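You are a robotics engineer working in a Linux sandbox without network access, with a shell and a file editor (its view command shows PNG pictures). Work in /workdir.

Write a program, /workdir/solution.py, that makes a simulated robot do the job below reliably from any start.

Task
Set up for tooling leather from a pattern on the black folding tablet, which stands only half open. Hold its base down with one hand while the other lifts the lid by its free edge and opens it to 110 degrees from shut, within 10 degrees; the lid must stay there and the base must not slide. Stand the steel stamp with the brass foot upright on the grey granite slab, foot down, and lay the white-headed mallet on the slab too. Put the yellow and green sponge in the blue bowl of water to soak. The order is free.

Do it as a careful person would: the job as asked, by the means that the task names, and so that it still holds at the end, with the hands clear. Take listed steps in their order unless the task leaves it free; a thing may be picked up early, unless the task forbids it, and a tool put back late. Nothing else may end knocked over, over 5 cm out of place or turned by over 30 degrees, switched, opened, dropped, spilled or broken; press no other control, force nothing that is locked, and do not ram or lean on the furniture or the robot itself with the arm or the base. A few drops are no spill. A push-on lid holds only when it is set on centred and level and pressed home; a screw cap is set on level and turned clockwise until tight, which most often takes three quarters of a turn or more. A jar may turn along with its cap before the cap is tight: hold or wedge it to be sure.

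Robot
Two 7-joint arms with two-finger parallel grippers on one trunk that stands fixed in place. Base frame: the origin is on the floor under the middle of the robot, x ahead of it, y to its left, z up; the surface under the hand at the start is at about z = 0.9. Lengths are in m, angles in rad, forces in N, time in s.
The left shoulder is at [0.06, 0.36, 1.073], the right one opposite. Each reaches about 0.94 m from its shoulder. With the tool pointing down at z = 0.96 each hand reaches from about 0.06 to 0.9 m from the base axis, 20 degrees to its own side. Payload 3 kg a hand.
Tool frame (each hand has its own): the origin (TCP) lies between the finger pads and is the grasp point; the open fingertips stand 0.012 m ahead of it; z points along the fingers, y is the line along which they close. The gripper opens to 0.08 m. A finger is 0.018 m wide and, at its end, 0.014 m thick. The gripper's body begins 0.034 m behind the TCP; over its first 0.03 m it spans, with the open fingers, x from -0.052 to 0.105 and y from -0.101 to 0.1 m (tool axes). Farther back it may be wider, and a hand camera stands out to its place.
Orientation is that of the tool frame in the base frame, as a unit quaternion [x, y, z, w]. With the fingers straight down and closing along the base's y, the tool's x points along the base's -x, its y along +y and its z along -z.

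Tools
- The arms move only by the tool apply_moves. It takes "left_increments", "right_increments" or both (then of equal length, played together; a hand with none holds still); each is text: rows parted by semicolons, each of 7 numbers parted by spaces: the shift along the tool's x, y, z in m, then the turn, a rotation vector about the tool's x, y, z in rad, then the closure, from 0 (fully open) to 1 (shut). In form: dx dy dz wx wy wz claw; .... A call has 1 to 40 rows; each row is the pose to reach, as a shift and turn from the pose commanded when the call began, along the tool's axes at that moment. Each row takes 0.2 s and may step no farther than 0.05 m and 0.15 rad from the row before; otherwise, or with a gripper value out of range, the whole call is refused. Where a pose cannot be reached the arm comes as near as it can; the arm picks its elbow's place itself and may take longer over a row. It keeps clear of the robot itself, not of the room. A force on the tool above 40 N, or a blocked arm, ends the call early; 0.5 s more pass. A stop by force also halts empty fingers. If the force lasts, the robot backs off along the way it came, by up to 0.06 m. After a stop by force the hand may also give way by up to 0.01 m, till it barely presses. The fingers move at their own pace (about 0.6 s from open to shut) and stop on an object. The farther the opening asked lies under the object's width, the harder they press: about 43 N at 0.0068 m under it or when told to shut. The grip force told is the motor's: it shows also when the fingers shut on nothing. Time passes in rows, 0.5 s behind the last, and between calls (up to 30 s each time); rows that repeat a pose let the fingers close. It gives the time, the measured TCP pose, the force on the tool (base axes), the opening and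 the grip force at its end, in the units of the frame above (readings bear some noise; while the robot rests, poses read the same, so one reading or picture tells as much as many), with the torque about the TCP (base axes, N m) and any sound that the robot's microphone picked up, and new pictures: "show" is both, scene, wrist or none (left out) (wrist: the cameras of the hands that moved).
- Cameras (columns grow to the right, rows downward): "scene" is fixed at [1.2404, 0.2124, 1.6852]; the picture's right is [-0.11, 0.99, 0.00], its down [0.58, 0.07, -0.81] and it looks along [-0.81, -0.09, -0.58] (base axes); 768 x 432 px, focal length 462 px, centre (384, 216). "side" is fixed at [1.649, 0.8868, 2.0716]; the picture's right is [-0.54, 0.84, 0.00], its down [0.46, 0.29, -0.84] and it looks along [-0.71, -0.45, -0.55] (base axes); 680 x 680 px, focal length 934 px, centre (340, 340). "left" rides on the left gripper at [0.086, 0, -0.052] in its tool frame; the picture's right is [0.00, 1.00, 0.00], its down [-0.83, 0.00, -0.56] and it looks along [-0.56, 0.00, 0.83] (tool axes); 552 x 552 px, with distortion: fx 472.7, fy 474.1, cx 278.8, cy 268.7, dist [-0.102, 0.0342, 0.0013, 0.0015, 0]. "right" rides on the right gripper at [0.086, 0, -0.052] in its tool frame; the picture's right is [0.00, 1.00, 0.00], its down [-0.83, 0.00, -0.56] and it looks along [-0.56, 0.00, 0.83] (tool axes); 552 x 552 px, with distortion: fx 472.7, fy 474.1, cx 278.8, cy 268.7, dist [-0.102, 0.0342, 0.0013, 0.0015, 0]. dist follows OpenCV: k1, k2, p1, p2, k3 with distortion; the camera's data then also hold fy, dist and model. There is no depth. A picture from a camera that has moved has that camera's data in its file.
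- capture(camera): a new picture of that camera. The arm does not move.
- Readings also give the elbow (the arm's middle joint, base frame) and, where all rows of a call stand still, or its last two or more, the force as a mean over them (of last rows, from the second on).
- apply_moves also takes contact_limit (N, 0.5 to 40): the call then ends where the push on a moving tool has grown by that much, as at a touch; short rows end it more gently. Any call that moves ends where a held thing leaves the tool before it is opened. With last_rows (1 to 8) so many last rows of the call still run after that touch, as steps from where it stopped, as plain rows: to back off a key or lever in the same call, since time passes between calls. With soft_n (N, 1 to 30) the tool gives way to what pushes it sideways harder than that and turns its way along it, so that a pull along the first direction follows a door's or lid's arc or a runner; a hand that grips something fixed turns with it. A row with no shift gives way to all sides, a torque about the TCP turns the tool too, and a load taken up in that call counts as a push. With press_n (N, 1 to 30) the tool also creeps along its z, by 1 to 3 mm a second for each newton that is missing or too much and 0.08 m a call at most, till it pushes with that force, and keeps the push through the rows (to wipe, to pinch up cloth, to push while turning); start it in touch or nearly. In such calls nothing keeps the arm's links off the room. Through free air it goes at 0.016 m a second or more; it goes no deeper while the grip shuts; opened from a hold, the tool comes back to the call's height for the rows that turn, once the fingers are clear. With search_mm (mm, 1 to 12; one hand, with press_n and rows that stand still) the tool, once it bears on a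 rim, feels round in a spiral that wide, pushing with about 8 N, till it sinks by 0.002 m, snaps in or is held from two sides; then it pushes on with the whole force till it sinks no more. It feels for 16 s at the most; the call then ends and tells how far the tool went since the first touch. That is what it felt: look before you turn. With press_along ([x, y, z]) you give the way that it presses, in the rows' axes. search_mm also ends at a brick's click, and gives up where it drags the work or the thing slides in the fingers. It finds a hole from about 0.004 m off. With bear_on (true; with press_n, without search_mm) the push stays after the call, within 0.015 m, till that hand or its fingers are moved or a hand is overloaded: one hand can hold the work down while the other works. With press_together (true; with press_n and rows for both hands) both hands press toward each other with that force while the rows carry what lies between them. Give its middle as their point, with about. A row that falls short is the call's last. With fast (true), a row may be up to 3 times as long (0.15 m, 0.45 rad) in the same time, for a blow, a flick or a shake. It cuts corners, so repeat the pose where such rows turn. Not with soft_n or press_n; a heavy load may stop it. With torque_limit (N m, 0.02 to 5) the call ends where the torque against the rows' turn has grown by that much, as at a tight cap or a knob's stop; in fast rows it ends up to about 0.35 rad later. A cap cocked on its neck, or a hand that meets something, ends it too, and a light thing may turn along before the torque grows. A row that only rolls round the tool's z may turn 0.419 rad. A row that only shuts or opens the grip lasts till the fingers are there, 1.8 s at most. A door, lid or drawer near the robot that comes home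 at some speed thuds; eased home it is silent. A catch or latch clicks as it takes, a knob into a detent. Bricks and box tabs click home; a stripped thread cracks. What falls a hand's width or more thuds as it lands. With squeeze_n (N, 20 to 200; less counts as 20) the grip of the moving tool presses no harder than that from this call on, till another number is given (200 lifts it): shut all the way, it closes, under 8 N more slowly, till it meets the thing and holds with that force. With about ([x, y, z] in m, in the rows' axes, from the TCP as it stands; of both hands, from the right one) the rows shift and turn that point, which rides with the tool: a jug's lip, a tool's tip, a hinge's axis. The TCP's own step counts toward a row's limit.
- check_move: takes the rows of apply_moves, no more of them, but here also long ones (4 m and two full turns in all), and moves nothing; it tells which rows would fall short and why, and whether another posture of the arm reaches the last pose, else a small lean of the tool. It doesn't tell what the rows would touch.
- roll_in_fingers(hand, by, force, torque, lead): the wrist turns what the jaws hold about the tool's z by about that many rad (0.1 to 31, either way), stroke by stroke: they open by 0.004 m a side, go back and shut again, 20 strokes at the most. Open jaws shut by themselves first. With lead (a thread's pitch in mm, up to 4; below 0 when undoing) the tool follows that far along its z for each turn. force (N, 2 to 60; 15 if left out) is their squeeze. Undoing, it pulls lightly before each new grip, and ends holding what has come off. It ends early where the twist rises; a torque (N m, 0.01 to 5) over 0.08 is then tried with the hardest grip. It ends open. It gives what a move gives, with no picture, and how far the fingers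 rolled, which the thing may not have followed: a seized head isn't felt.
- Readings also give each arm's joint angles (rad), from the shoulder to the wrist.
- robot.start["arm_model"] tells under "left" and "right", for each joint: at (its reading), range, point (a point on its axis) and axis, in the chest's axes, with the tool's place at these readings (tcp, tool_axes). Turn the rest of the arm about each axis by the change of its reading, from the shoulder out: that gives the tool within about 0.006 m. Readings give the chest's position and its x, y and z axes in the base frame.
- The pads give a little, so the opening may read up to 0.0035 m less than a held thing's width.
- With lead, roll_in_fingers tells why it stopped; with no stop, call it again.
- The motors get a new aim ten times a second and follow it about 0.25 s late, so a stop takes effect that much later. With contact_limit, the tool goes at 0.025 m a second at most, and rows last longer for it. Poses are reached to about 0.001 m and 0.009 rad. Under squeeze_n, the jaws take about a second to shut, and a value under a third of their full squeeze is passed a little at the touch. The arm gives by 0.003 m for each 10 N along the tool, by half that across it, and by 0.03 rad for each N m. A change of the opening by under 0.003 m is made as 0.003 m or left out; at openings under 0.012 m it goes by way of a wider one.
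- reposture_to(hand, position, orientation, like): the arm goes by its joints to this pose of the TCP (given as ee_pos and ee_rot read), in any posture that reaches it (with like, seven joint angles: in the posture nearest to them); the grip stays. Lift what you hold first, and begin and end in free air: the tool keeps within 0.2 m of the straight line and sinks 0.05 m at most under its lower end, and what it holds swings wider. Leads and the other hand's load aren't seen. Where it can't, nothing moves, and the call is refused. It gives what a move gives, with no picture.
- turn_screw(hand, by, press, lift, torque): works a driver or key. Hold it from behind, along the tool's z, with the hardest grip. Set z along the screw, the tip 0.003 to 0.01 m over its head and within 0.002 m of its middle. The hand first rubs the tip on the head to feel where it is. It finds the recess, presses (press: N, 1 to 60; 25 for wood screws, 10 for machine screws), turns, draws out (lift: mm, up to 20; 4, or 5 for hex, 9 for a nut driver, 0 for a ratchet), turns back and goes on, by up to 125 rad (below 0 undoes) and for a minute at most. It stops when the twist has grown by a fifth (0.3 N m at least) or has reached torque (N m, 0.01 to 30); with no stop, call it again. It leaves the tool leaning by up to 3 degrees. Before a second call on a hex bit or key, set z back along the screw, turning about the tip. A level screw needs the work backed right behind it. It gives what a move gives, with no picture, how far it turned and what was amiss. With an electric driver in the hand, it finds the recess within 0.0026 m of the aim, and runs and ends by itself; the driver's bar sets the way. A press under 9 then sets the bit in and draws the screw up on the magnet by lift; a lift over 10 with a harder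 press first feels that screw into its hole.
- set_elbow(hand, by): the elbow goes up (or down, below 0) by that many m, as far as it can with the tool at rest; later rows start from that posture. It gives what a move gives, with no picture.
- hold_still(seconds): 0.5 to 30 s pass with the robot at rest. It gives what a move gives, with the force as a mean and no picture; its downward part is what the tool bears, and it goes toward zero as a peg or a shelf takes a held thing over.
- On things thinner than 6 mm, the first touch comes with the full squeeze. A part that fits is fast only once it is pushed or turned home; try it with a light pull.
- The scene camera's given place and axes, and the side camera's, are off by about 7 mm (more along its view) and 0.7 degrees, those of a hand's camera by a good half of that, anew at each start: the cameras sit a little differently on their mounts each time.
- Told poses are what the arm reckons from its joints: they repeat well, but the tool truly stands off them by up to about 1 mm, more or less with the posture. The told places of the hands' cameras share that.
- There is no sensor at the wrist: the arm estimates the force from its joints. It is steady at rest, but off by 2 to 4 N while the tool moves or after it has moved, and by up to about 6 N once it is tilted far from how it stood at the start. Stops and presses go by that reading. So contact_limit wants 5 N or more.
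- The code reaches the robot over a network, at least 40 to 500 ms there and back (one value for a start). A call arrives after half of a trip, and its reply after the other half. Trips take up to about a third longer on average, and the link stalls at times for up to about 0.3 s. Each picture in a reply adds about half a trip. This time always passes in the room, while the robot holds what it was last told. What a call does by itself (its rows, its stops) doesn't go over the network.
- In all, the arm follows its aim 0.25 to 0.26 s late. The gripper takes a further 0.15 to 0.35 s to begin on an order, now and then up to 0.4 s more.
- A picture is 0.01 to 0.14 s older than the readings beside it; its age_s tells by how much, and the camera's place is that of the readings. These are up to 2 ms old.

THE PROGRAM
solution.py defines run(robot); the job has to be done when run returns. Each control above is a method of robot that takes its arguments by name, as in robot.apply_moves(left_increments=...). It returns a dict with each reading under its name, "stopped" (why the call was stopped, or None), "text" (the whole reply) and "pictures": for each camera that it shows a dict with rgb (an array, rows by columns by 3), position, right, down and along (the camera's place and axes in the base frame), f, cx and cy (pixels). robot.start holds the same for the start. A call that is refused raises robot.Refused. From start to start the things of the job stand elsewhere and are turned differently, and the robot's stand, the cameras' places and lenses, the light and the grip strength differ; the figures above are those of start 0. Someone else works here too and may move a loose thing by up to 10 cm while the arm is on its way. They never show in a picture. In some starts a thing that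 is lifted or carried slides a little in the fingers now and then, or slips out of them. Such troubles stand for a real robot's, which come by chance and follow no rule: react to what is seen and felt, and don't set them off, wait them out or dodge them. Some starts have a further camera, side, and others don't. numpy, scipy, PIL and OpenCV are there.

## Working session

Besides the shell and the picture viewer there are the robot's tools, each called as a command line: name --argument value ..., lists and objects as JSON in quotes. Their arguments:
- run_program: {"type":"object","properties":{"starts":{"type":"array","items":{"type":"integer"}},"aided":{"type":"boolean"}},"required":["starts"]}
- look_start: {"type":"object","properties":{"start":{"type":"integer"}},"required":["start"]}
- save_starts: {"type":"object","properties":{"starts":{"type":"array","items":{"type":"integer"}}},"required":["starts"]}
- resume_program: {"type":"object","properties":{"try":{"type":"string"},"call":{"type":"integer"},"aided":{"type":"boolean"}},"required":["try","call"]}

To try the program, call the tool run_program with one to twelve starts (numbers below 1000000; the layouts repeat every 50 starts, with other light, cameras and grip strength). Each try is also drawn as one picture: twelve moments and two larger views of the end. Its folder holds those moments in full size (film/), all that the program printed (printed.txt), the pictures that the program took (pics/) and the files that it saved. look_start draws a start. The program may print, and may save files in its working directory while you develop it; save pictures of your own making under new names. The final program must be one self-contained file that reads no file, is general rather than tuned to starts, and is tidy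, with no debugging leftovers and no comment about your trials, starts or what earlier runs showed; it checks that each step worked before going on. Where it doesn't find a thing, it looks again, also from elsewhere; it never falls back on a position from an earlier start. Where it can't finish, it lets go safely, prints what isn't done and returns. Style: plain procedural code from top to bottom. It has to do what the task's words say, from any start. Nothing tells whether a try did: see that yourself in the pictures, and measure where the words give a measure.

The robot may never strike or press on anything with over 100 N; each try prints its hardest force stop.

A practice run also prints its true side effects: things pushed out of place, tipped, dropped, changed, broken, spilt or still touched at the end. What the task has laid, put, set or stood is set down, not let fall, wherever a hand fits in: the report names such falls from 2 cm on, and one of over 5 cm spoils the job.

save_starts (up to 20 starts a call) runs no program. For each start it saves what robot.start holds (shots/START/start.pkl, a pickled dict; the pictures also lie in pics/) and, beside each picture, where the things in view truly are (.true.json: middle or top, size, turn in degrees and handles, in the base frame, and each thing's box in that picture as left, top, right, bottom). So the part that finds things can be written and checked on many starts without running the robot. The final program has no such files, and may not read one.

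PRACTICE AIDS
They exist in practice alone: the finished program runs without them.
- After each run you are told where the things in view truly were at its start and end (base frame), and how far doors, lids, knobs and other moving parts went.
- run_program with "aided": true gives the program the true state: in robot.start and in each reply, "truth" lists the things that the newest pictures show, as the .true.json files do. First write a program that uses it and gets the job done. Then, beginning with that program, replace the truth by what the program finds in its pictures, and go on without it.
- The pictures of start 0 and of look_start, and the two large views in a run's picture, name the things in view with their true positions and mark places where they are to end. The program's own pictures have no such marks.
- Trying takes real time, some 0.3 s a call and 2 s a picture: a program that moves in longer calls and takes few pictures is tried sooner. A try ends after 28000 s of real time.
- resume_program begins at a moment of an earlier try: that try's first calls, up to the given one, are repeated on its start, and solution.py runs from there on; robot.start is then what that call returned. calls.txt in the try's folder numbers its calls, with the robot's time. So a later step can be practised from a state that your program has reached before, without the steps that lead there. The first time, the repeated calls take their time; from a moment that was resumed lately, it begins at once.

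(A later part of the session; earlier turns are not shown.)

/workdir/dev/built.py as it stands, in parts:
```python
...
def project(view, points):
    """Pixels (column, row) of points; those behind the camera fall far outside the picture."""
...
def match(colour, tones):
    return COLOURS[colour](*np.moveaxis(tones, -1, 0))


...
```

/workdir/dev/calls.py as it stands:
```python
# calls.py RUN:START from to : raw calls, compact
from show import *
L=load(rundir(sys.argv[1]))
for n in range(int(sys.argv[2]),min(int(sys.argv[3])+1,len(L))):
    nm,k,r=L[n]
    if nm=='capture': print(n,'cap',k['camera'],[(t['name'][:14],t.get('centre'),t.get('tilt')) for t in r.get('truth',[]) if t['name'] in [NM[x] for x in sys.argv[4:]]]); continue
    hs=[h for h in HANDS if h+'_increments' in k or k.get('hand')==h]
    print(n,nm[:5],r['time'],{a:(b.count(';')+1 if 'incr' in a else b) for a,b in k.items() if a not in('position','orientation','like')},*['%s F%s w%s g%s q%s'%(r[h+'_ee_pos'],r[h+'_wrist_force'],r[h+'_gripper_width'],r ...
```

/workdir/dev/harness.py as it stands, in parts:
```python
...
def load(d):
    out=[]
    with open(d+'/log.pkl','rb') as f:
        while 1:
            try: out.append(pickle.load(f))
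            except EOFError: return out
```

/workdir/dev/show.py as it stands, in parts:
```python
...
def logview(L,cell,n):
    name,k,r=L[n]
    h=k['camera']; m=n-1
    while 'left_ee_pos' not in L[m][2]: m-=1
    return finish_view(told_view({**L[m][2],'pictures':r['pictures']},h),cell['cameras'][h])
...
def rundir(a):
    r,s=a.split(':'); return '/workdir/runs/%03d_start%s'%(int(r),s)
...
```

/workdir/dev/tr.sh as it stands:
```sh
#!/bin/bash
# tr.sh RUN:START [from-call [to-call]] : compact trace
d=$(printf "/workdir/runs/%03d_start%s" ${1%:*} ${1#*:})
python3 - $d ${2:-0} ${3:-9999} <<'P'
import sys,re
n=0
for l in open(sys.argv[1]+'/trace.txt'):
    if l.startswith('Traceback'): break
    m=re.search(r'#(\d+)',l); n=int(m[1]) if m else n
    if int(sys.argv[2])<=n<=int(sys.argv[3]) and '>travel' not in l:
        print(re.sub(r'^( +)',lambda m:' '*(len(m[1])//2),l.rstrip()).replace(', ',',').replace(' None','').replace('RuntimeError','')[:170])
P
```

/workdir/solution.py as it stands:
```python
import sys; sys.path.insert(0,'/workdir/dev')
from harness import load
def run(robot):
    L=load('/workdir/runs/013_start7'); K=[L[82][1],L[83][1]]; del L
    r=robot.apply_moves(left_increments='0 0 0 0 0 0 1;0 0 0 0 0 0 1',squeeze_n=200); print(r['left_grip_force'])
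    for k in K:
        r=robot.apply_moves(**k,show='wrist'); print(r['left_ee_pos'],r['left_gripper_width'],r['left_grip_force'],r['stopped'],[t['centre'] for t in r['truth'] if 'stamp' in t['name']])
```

```bash
cd /workdir/dev; ./tr.sh 13:15 128 166 | grep -v "seen_in_hand" | cut -c1-140 | grep -A24 -m1 ">open_lid"; python - <<'P' | cut -c1-420
from show import *
for a in ('13:7','13:15'):
    L=load(rundir(a)); c=0
    for n,(nm,k,r) in enumerate(L):
        t=[l for l in r.get('text','').split('\n') if not re.match(r'(left|right|time|chest|taken)',l) and l.strip()]
        if t and n>0 and nm!='capture' and c<9 and 'touch' not in str(t) and 'contact' not in str(t): print(a,n,nm,t); c+=1
P
python show.py -c 13:15 156 160 164
```

```text
>open_lid #166 t=347.0  [right,P[0.222,0.0,0.0][-69.3,-69.3,69.3],P[0.089,-0.104,0.024][46.6,-173.9,-0.0]]
13:7 54 apply_moves ["stopped in row 13 (right hand): the force on the tool changed by as much as was asked; the commanded pose now lies on the row's line, as far along as the tool got"]
13:7 83 apply_moves ['stopped in row 14 (left hand): the held thing left the tool; the commanded pose is now the measured one']
13:7 106 apply_moves ['stopped in row 1 (right hand): the held thing left the tool; the commanded pose is now the measured one']
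13:7 143 apply_moves ['stopped in row 2 (right hand): the held thing left the tool; the commanded pose is now the measured one']
13:7 181 apply_moves ['stopped in row 2 (right hand): the held thing left the tool; the commanded pose is now the measured one']
13:7 224 apply_moves ["stopped in row 10 (right hand): the force on the tool changed by as much as was asked; the commanded pose now lies on the row's line, as far along as the tool got"]
13:7 237 apply_moves ['stops so far: 1, the hardest at 40 N', 'stopped in row 18 (left hand): the force on the tool passed its limit at 40 N (the readings are from after the stop); the commanded pose is now the measured one']
13:7 238 apply_moves ['stops so far: 1, the hardest at 40 N']
13:7 239 apply_moves ['stops so far: 1, the hardest at 40 N']
13:15 53 apply_moves ["stopped in row 14 (left hand): the force on the tool changed by as much as was asked; the commanded pose now lies on the row's line, as far along as the tool got"]
13:15 109 apply_moves ["stopped in row 9 (left hand): the force on the tool changed by as much as was asked; the commanded pose now lies on the row's line, as far along as the tool got"]
13:15 155 apply_moves ["stopped in row 13 (left hand): the force on the tool changed by as much as was asked; the commanded pose now lies on the row's line, as far along as the tool got"]
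```

View /workdir/dev/m.png

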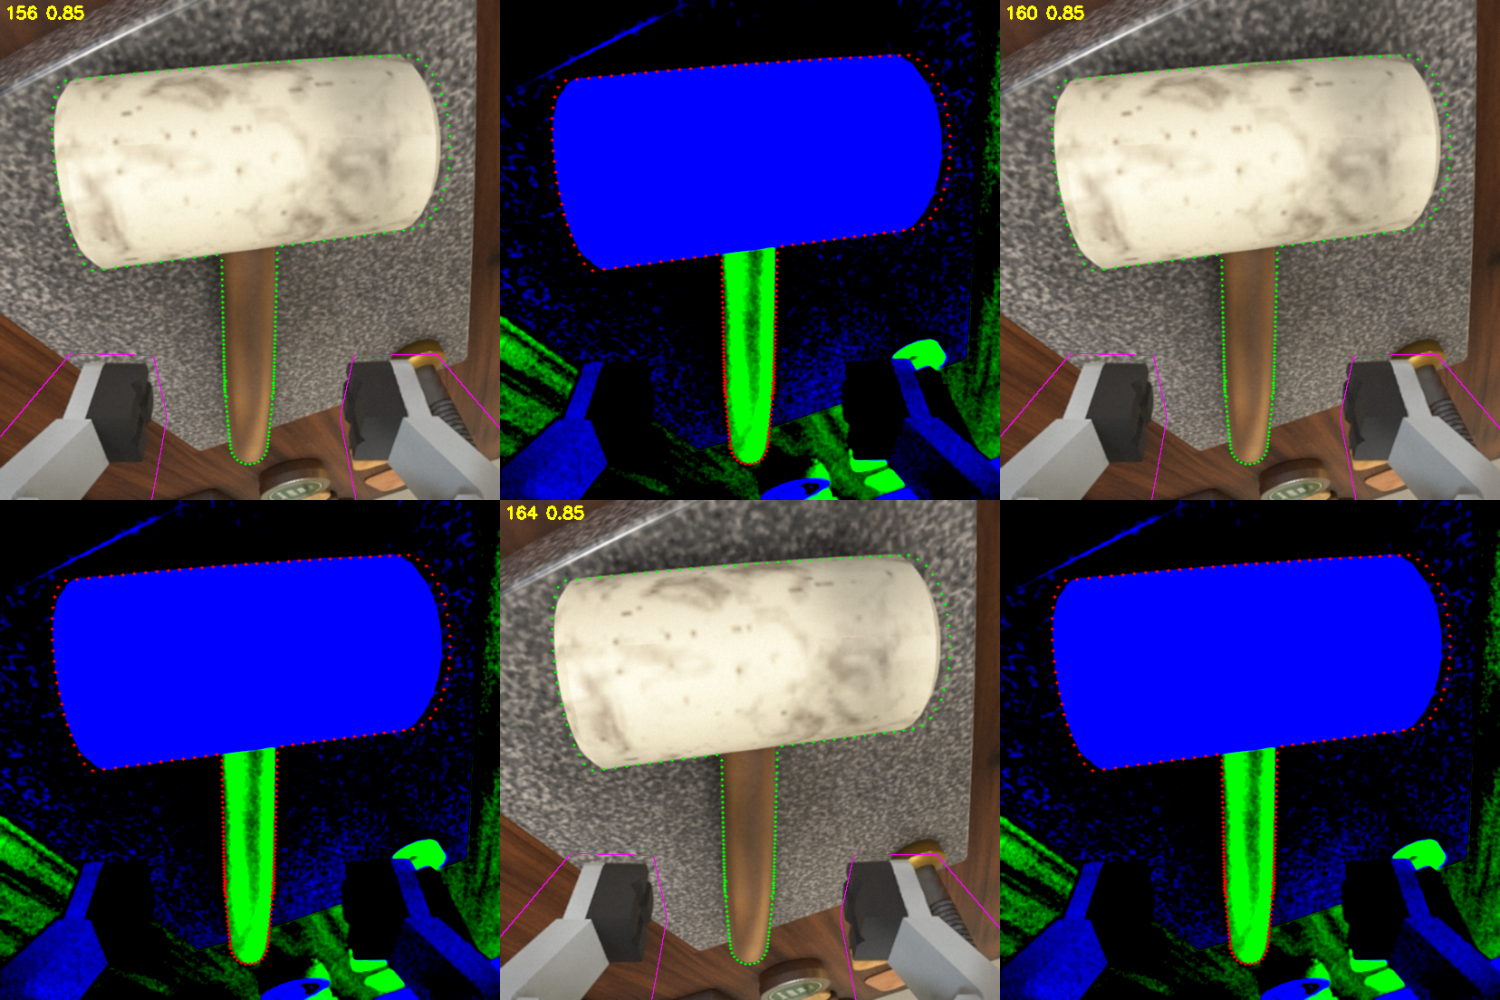

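```bash
cd /workdir/dev; ./tr.sh 13:15 0 166 | grep -v "seen_in_hand" | cut -c1-140 | grep -A24 -m1 ">open_lid"; N=$(./tr.sh 13:15 0 166 | grep -m1 "<search.*tablet.*L1" | sed 's/.*#\([0-9]*\).*/\1/'); python show.py -c 13:15 $((N-4)) $((N-1)) 171
```

```text
>open_lid #100 t=198.1  [right,P[0.222,-0.04,0.0][-69.3,-69.3,69.3],P[0.0894,0.1072,0.0289][39.0,-145.5,-10.4]]
  <follow #102 l [0.3427,-0.1263,0.9893] F[-1.1,1.2,-0.3] w0.0 g9.5
  <follow #103 r [0.5083,-0.1151,1.1645] F[-0.8,-0.2,0.6] w0.0499 g0.0
 <refine #107 <tablet 0.85 P[0.4986,-0.1739,0.9][0.0,0.0,123.4] L59.9>
 >hold_base #107 t=220.0  left P[0.0894,0.1072,0.0289][39.0,-145.5,-10.4]
  <follow #108 l [0.3591,-0.1597,0.9409] F[-1.2,0.2,0.4] w0.0 g9.5
  <feel_down #109 True l [0.3589,-0.1594,0.9281] F[-0.4,-0.2,1.3] w0.0 g9.3
 >swing_lid #110 t=227.1  right P[0.222,-0.04,0.0][-69.3,-69.3,69.3]
  <follow #111 r [0.5253,-0.1415,1.1128] F[-0.7,2.3,0.9] w0.0499 g0.0
  <set_opening #112 0.0115 r [0.5255,-0.141,1.1131] F[1.1,1.7,0.3] w0.0115 g17.0
  <set_opening #116 0.0506 r [0.6293,-0.2988,1.1301] F[0.7,1.9,-0.8] w0.0506 g0.1
 <follow #117 r [0.6419,-0.3164,1.1847] F[-1.4,-1.0,-1.1] w0.0506 g0.1
 !follow ('the left hand did not arrive: it fell short')
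!open_lid ('the left hand did not arrive: it fell short')
>get_clear #118 t=246.9
  <follow #119 r [0.379,-0.5194,1.3] F[-1.2,0.7,1.0] w0.0506 g0.1
  <follow #122 l [0.3804,0.5204,1.2997] F[1.1,0.7,2.3] w0.0 g9.5
>find_again #122 t=261.4  tablet right
  <follow #123 r [0.3879,-0.2197,1.25] F[0.0,-0.1,-0.1] w0.08 g0.0
  <follow #126 r [0.4029,-0.1026,1.2503] F[-1.4,-2.2,0.5] w0.08 g0.0
  <follow #130 r [0.4843,-0.2934,1.2498] F[-0.7,0.5,0.6] w0.08 g0.0
 <search #132 <tablet 0.81 P[0.4977,-0.1706,0.9][0.0,0.0,122.1] L121.8>
>get_clear #132 t=277.9
  <follow #133 r [0.3792,-0.5202,1.3001] F[-0.8,-0.9,0.4] w0.08 g0.2
<choose_transfer #133 [1.6167,left,P[0.0429,-0.0,0.002][0.8,167.4,14.7],False]
```

View /workdir/dev/m.png

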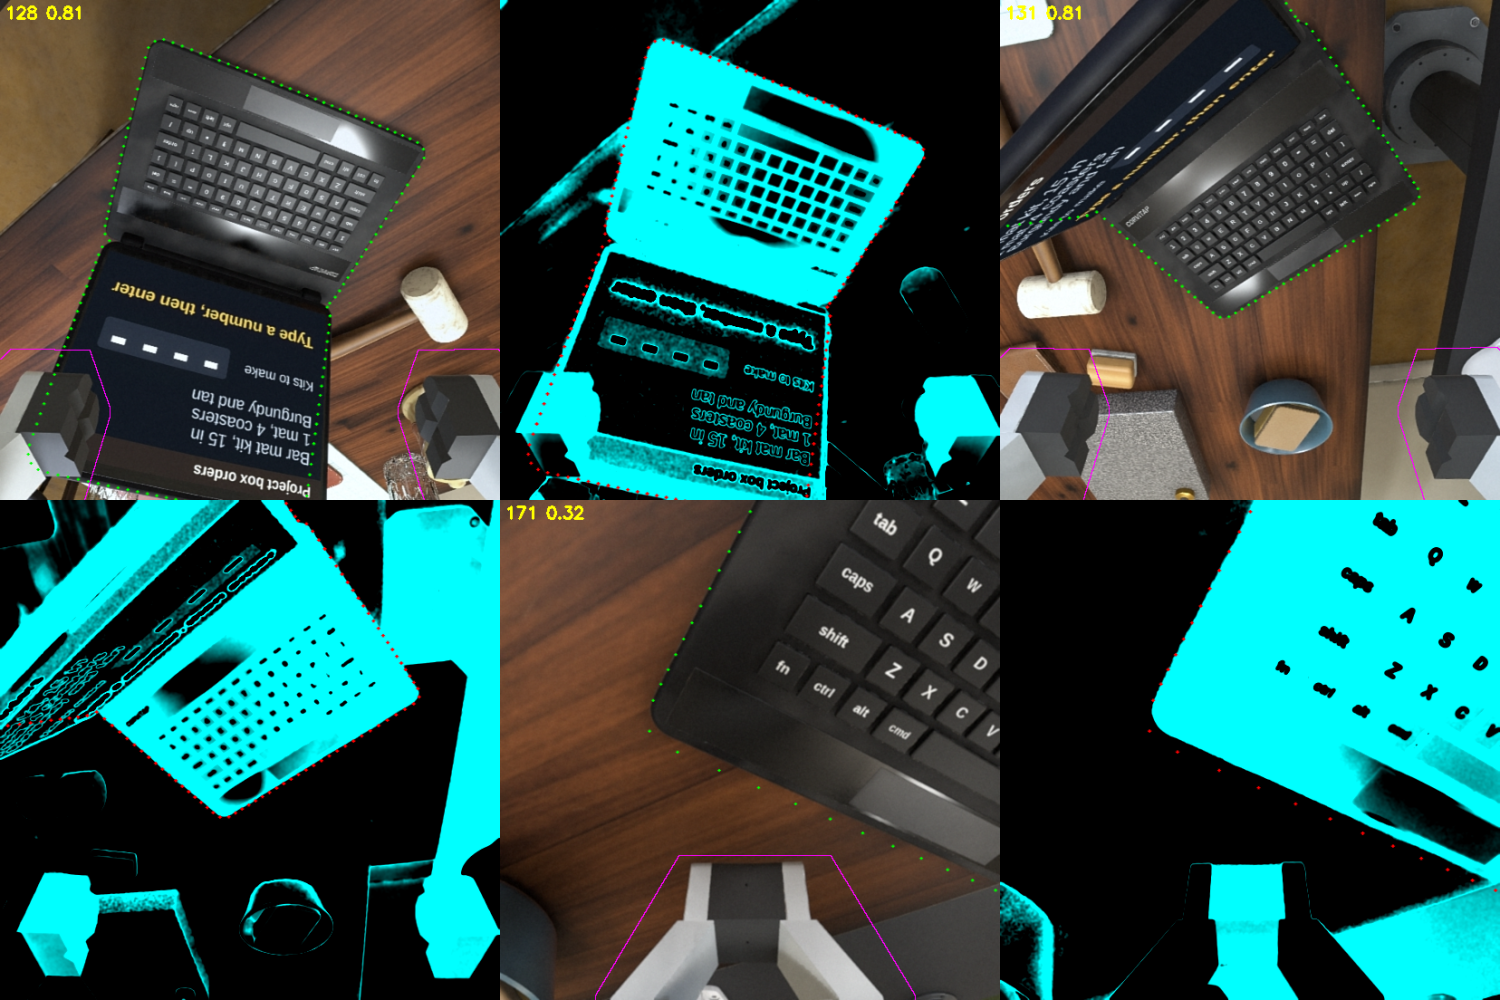

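```bash
cd /workdir/dev
python calls.py 13:15 108 118 | cut -c1-190; for s in 1 7; do grep "sponge_soaks" ../runs/013_start$s/trace.txt | tr -d '\n' | tr -s ' '; echo; done; ./tr.sh 13:7 234 238 | cut -c1-150; python - <<'P'
from show import *
ims=[]
for a in ('13:1','13:7'):
    d=rundir(a); L=load(d); cell=pickle.load(open(d+'/cell.pkl','rb'))
    ns=[int(m) for m in re.findall(r'sponge_soaks #(\d+) False',open(d+'/trace.txt').read())]
    c=cell['things']['bowl']['pose'][:3,3]+[0,0,.055]; k=0
    for n in range(len(L)-1,0,-1):
        if L[n][0]=='capture' and n<=ns[-1] and k<4:
            v=logview(L,cell,n); p=project(v,c)
            if (p>40).all() and (p<510).all():
                u,w=p.astype(int); T=v['tones'][w-5:w+5,u-5:u+5].mean((0,1)); print(a,n,T.round(2)); k+=1
                ims.append(cv2.getRectSubPix(v['rgb'][:,:,::-1].copy(),(200,200),(float(u),float(w))))
H=cell['clutter']['height']; im=cv2.applyColorMap(np.clip(H*900,0,255).astype(np.uint8),cv2.COLORMAP_JET); im[cell['clutter']['bare']]=(255,255,255)
cv2.imwrite('m.png',np.vstack([cv2.resize(np.hstack(ims),(1200,150)),cv2.resize(im,(1200,686),interpolation=0)]))
P
```

```text
108 apply 222.4 {'left_increments': 8} [0.3591, -0.1597, 0.9409] F[-1.2, 0.2, 0.4] w0.0 g9.5 q[1.31, 0.23, -0.23, 2.37, 0.2, 0.02, -2.7] 
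109 apply 224.9 {'left_increments': 11, 'contact_limit': 6} [0.3589, -0.1594, 0.9281] F[-0.4, -0.2, 1.3] w0.0 g9.3 q[1.27, 0.26, -0.19, 2.37, 0.21, -0.01, -2.72] stopped in row 9 (left hand)
110 apply 227.1 {'left_increments': 8, 'press_n': 25, 'press_along': [-0.4307, -0.2568, 0.8652], 'bear_on': True} [0.359, -0.1594, 0.9277] F[-6.0, 3.2, 25.1] w0.0 g9.0 q[1.26, 0.26, -0.18, 2
111 apply 230.2 {'right_increments': 10, 'contact_limit': 10} [0.5253, -0.1415, 1.1128] F[-0.7, 2.3, 0.9] w0.0499 g0.0 q[0.27, -0.13, 0.32, 2.15, -0.53, 1.18, 0.23] 
112 apply 233.2 {'right_increments': 3, 'squeeze_n': 20} [0.5255, -0.141, 1.1131] F[1.1, 1.7, 0.3] w0.0115 g17.0 q[0.27, -0.13, 0.32, 2.15, -0.53, 1.17, 0.24] 
113 hold_ 234.4 {'seconds': 0.6} 
114 apply 238.1 {'right_increments': 15} [0.5743, -0.2163, 1.1425] F[-3.1, 5.2, -1.1] w0.0115 g17.8 q[0.18, -0.1, 0.12, 2.01, -0.09, 1.21, -0.25] 
115 apply 241.7 {'right_increments': 15} [0.6294, -0.2986, 1.1304] F[-3.8, 1.2, 2.7] w0.0115 g16.6 q[0.03, 0.16, -0.02, 1.7, 0.3, 1.49, -0.63] 
116 apply 243.7 {'right_increments': 3} [0.6293, -0.2988, 1.1301] F[0.7, 1.9, -0.8] w0.0506 g0.1 q[0.03, 0.16, -0.02, 1.7, 0.3, 1.49, -0.63] 
117 apply 245.3 {'right_increments': 5} [0.6419, -0.3164, 1.1847] F[-1.4, -1.0, -1.1] w0.0506 g0.1 q[0.0, 0.21, -0.04, 1.49, 0.3, 1.66, -0.62] 
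118 apply 246.9 {'left_increments': 5} [0.343, -0.1334, 0.9665] F[-1.6, 0.2, -0.1] w0.0 g9.3 q[1.44, 0.1, -0.38, 2.48, 0.03, 0.04, -2.57] 
 <sponge_soaks #132 False <sponge_soaks #142 False <sponge_soaks #149 False <sponge_soaks #161 False <sponge_soaks #215 False 
 <sponge_soaks #133 False <sponge_soaks #171 False <sponge_soaks #203 False <sponge_soaks #213 False <sponge_soaks #334 False 
  <follow #234 l [0.3801,0.5206,1.2988] F[-0.3,-0.2,0.1] w0.0505 g0.2
  <follow #235 r [0.382,-0.5199,1.301] F[1.0,1.9,-0.2] w0.0 g0.0
<choose_transfer #235 [8.7255,left,P[-0.004,0.0,0.0696][121.1,-0.0,133.2],False]
<choose_transfer #235 [inf,left,None,False]
>transfer #235 t=540.7  stamp [left,P[-0.004,0.0,0.0696][121.1,-0.0,133.2],False]
 >pick #235 t=540.7  left stamp P[-0.004,0.0,0.0696][121.1,-0.0,133.2]
   !follow ('the left hand did not arrive: stopped in row 18 (left hand): the force on the tool passed its limit at 40 N (the readings are from after 
  !travel ('the left hand did not arrive: stopped in row 18 (left hand): the force on the tool passed its limit at 40 N (the readings are from after t
 !pick ('the left hand did not arrive: stopped in row 18 (left hand): the force on the tool passed its limit at 40 N (the readings are from after the 
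!transfer ('the left hand did not arrive: stopped in row 18 (left hand): the force on the tool passed its limit at 40 N (the readings are from after t
>get_clear #237 t=553.2
13:1 213 [-0.9   0.78  0.53]
13:1 208 [-0.88  0.75  0.63]
13:1 193 [-0.84  0.7   0.49]
13:1 188 [-0.9   0.77  0.51]
13:7 324 [-0.84  0.74  0.61]
13:7 309 [-0.85  0.76  0.43]
13:7 304 [-0.88  0.8   0.51]
13:7 213 [-0.78  0.68  0.69]
```

View /workdir/dev/m.png

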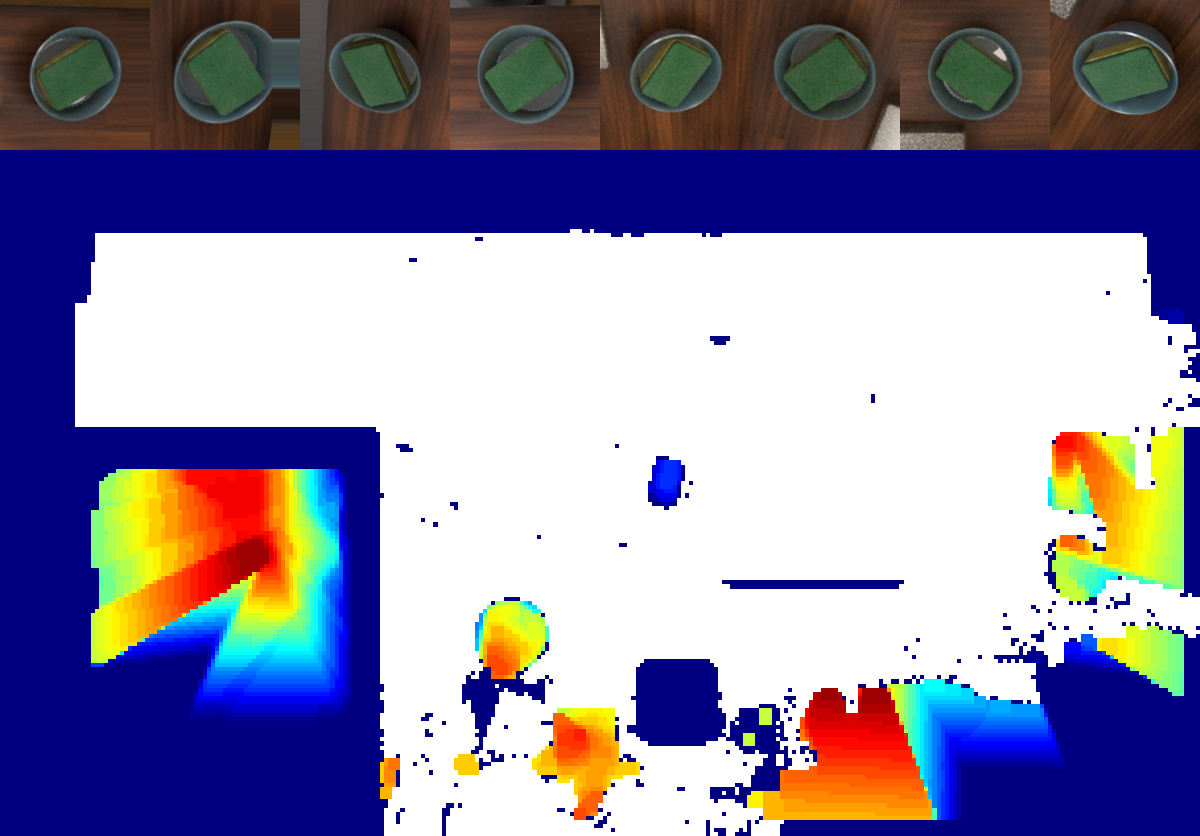

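```bash
cd /workdir; ls; ls dev dev/src; wc -l dev/src/*.py; cat dev/build.sh
```

```text
dev
pics
runs
shots
solution.py
start0
dev:
M_0.pkl
M_10.pkl
M_15.pkl
M_17.pkl
M_2.pkl
M_24.pkl
M_27.pkl
M_28.pkl
M_3.pkl
M_33.pkl
M_4.pkl
M_43.pkl
__pycache__
build.sh
built.py
cal0.py
cal1.py
cal_0.npy
cal_10.npy
cal_15.npy
cal_17.npy
cal_2.npy
cal_24.npy
cal_27.npy
cal_28.npy
cal_3.npy
cal_33.npy
cal_4.npy
cal_43.npy
calls.py
close.pkl
close.py
col.py
col2.py
ed.py
footer.py
geo.py
geo2.py
harness.py
jumps.py
kin0.py
lib.py
m.png
m2.png
mont.py
o1.txt
o2.txt
probe.py
scene_0.pkl
scene_10.pkl
scene_15.pkl
scene_17.pkl
scene_2.pkl
scene_24.pkl
scene_27.pkl
scene_28.pkl
scene_3.pkl
scene_33.pkl
scene_4.pkl
scene_43.pkl
show.py
src
sv.py
t1.py
t2.py
t3.py
t4.py
t5.py
t6.py
t7.py
table.py
tr.sh
truth.py
z1.py
z2.py
z3.py
z4.py

dev/src:
10_shapes.py
20_vision.py
30_clutter.py
40_arm.py
50_moves.py
60_carry.py
70_tablet.py
80_job.py
  114 dev/src/10_shapes.py
  309 dev/src/20_vision.py
   62 dev/src/30_clutter.py
  207 dev/src/40_arm.py
  251 dev/src/50_moves.py
  364 dev/src/60_carry.py
  117 dev/src/70_tablet.py
   89 dev/src/80_job.py
 1513 total
#!/bin/bash
cd /workdir/dev
if [ "$1" = final ]; then python - <<'P'
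import glob
open('/workdir/solution.py','w').write(''.join(open(f).read() for f in sorted(glob.glob('/workdir/dev/src/*.py'))).rstrip()+'\n')
P
else cat src/*.py footer.py > ../solution.py; fi
cd ..; python -c "import solution"
```

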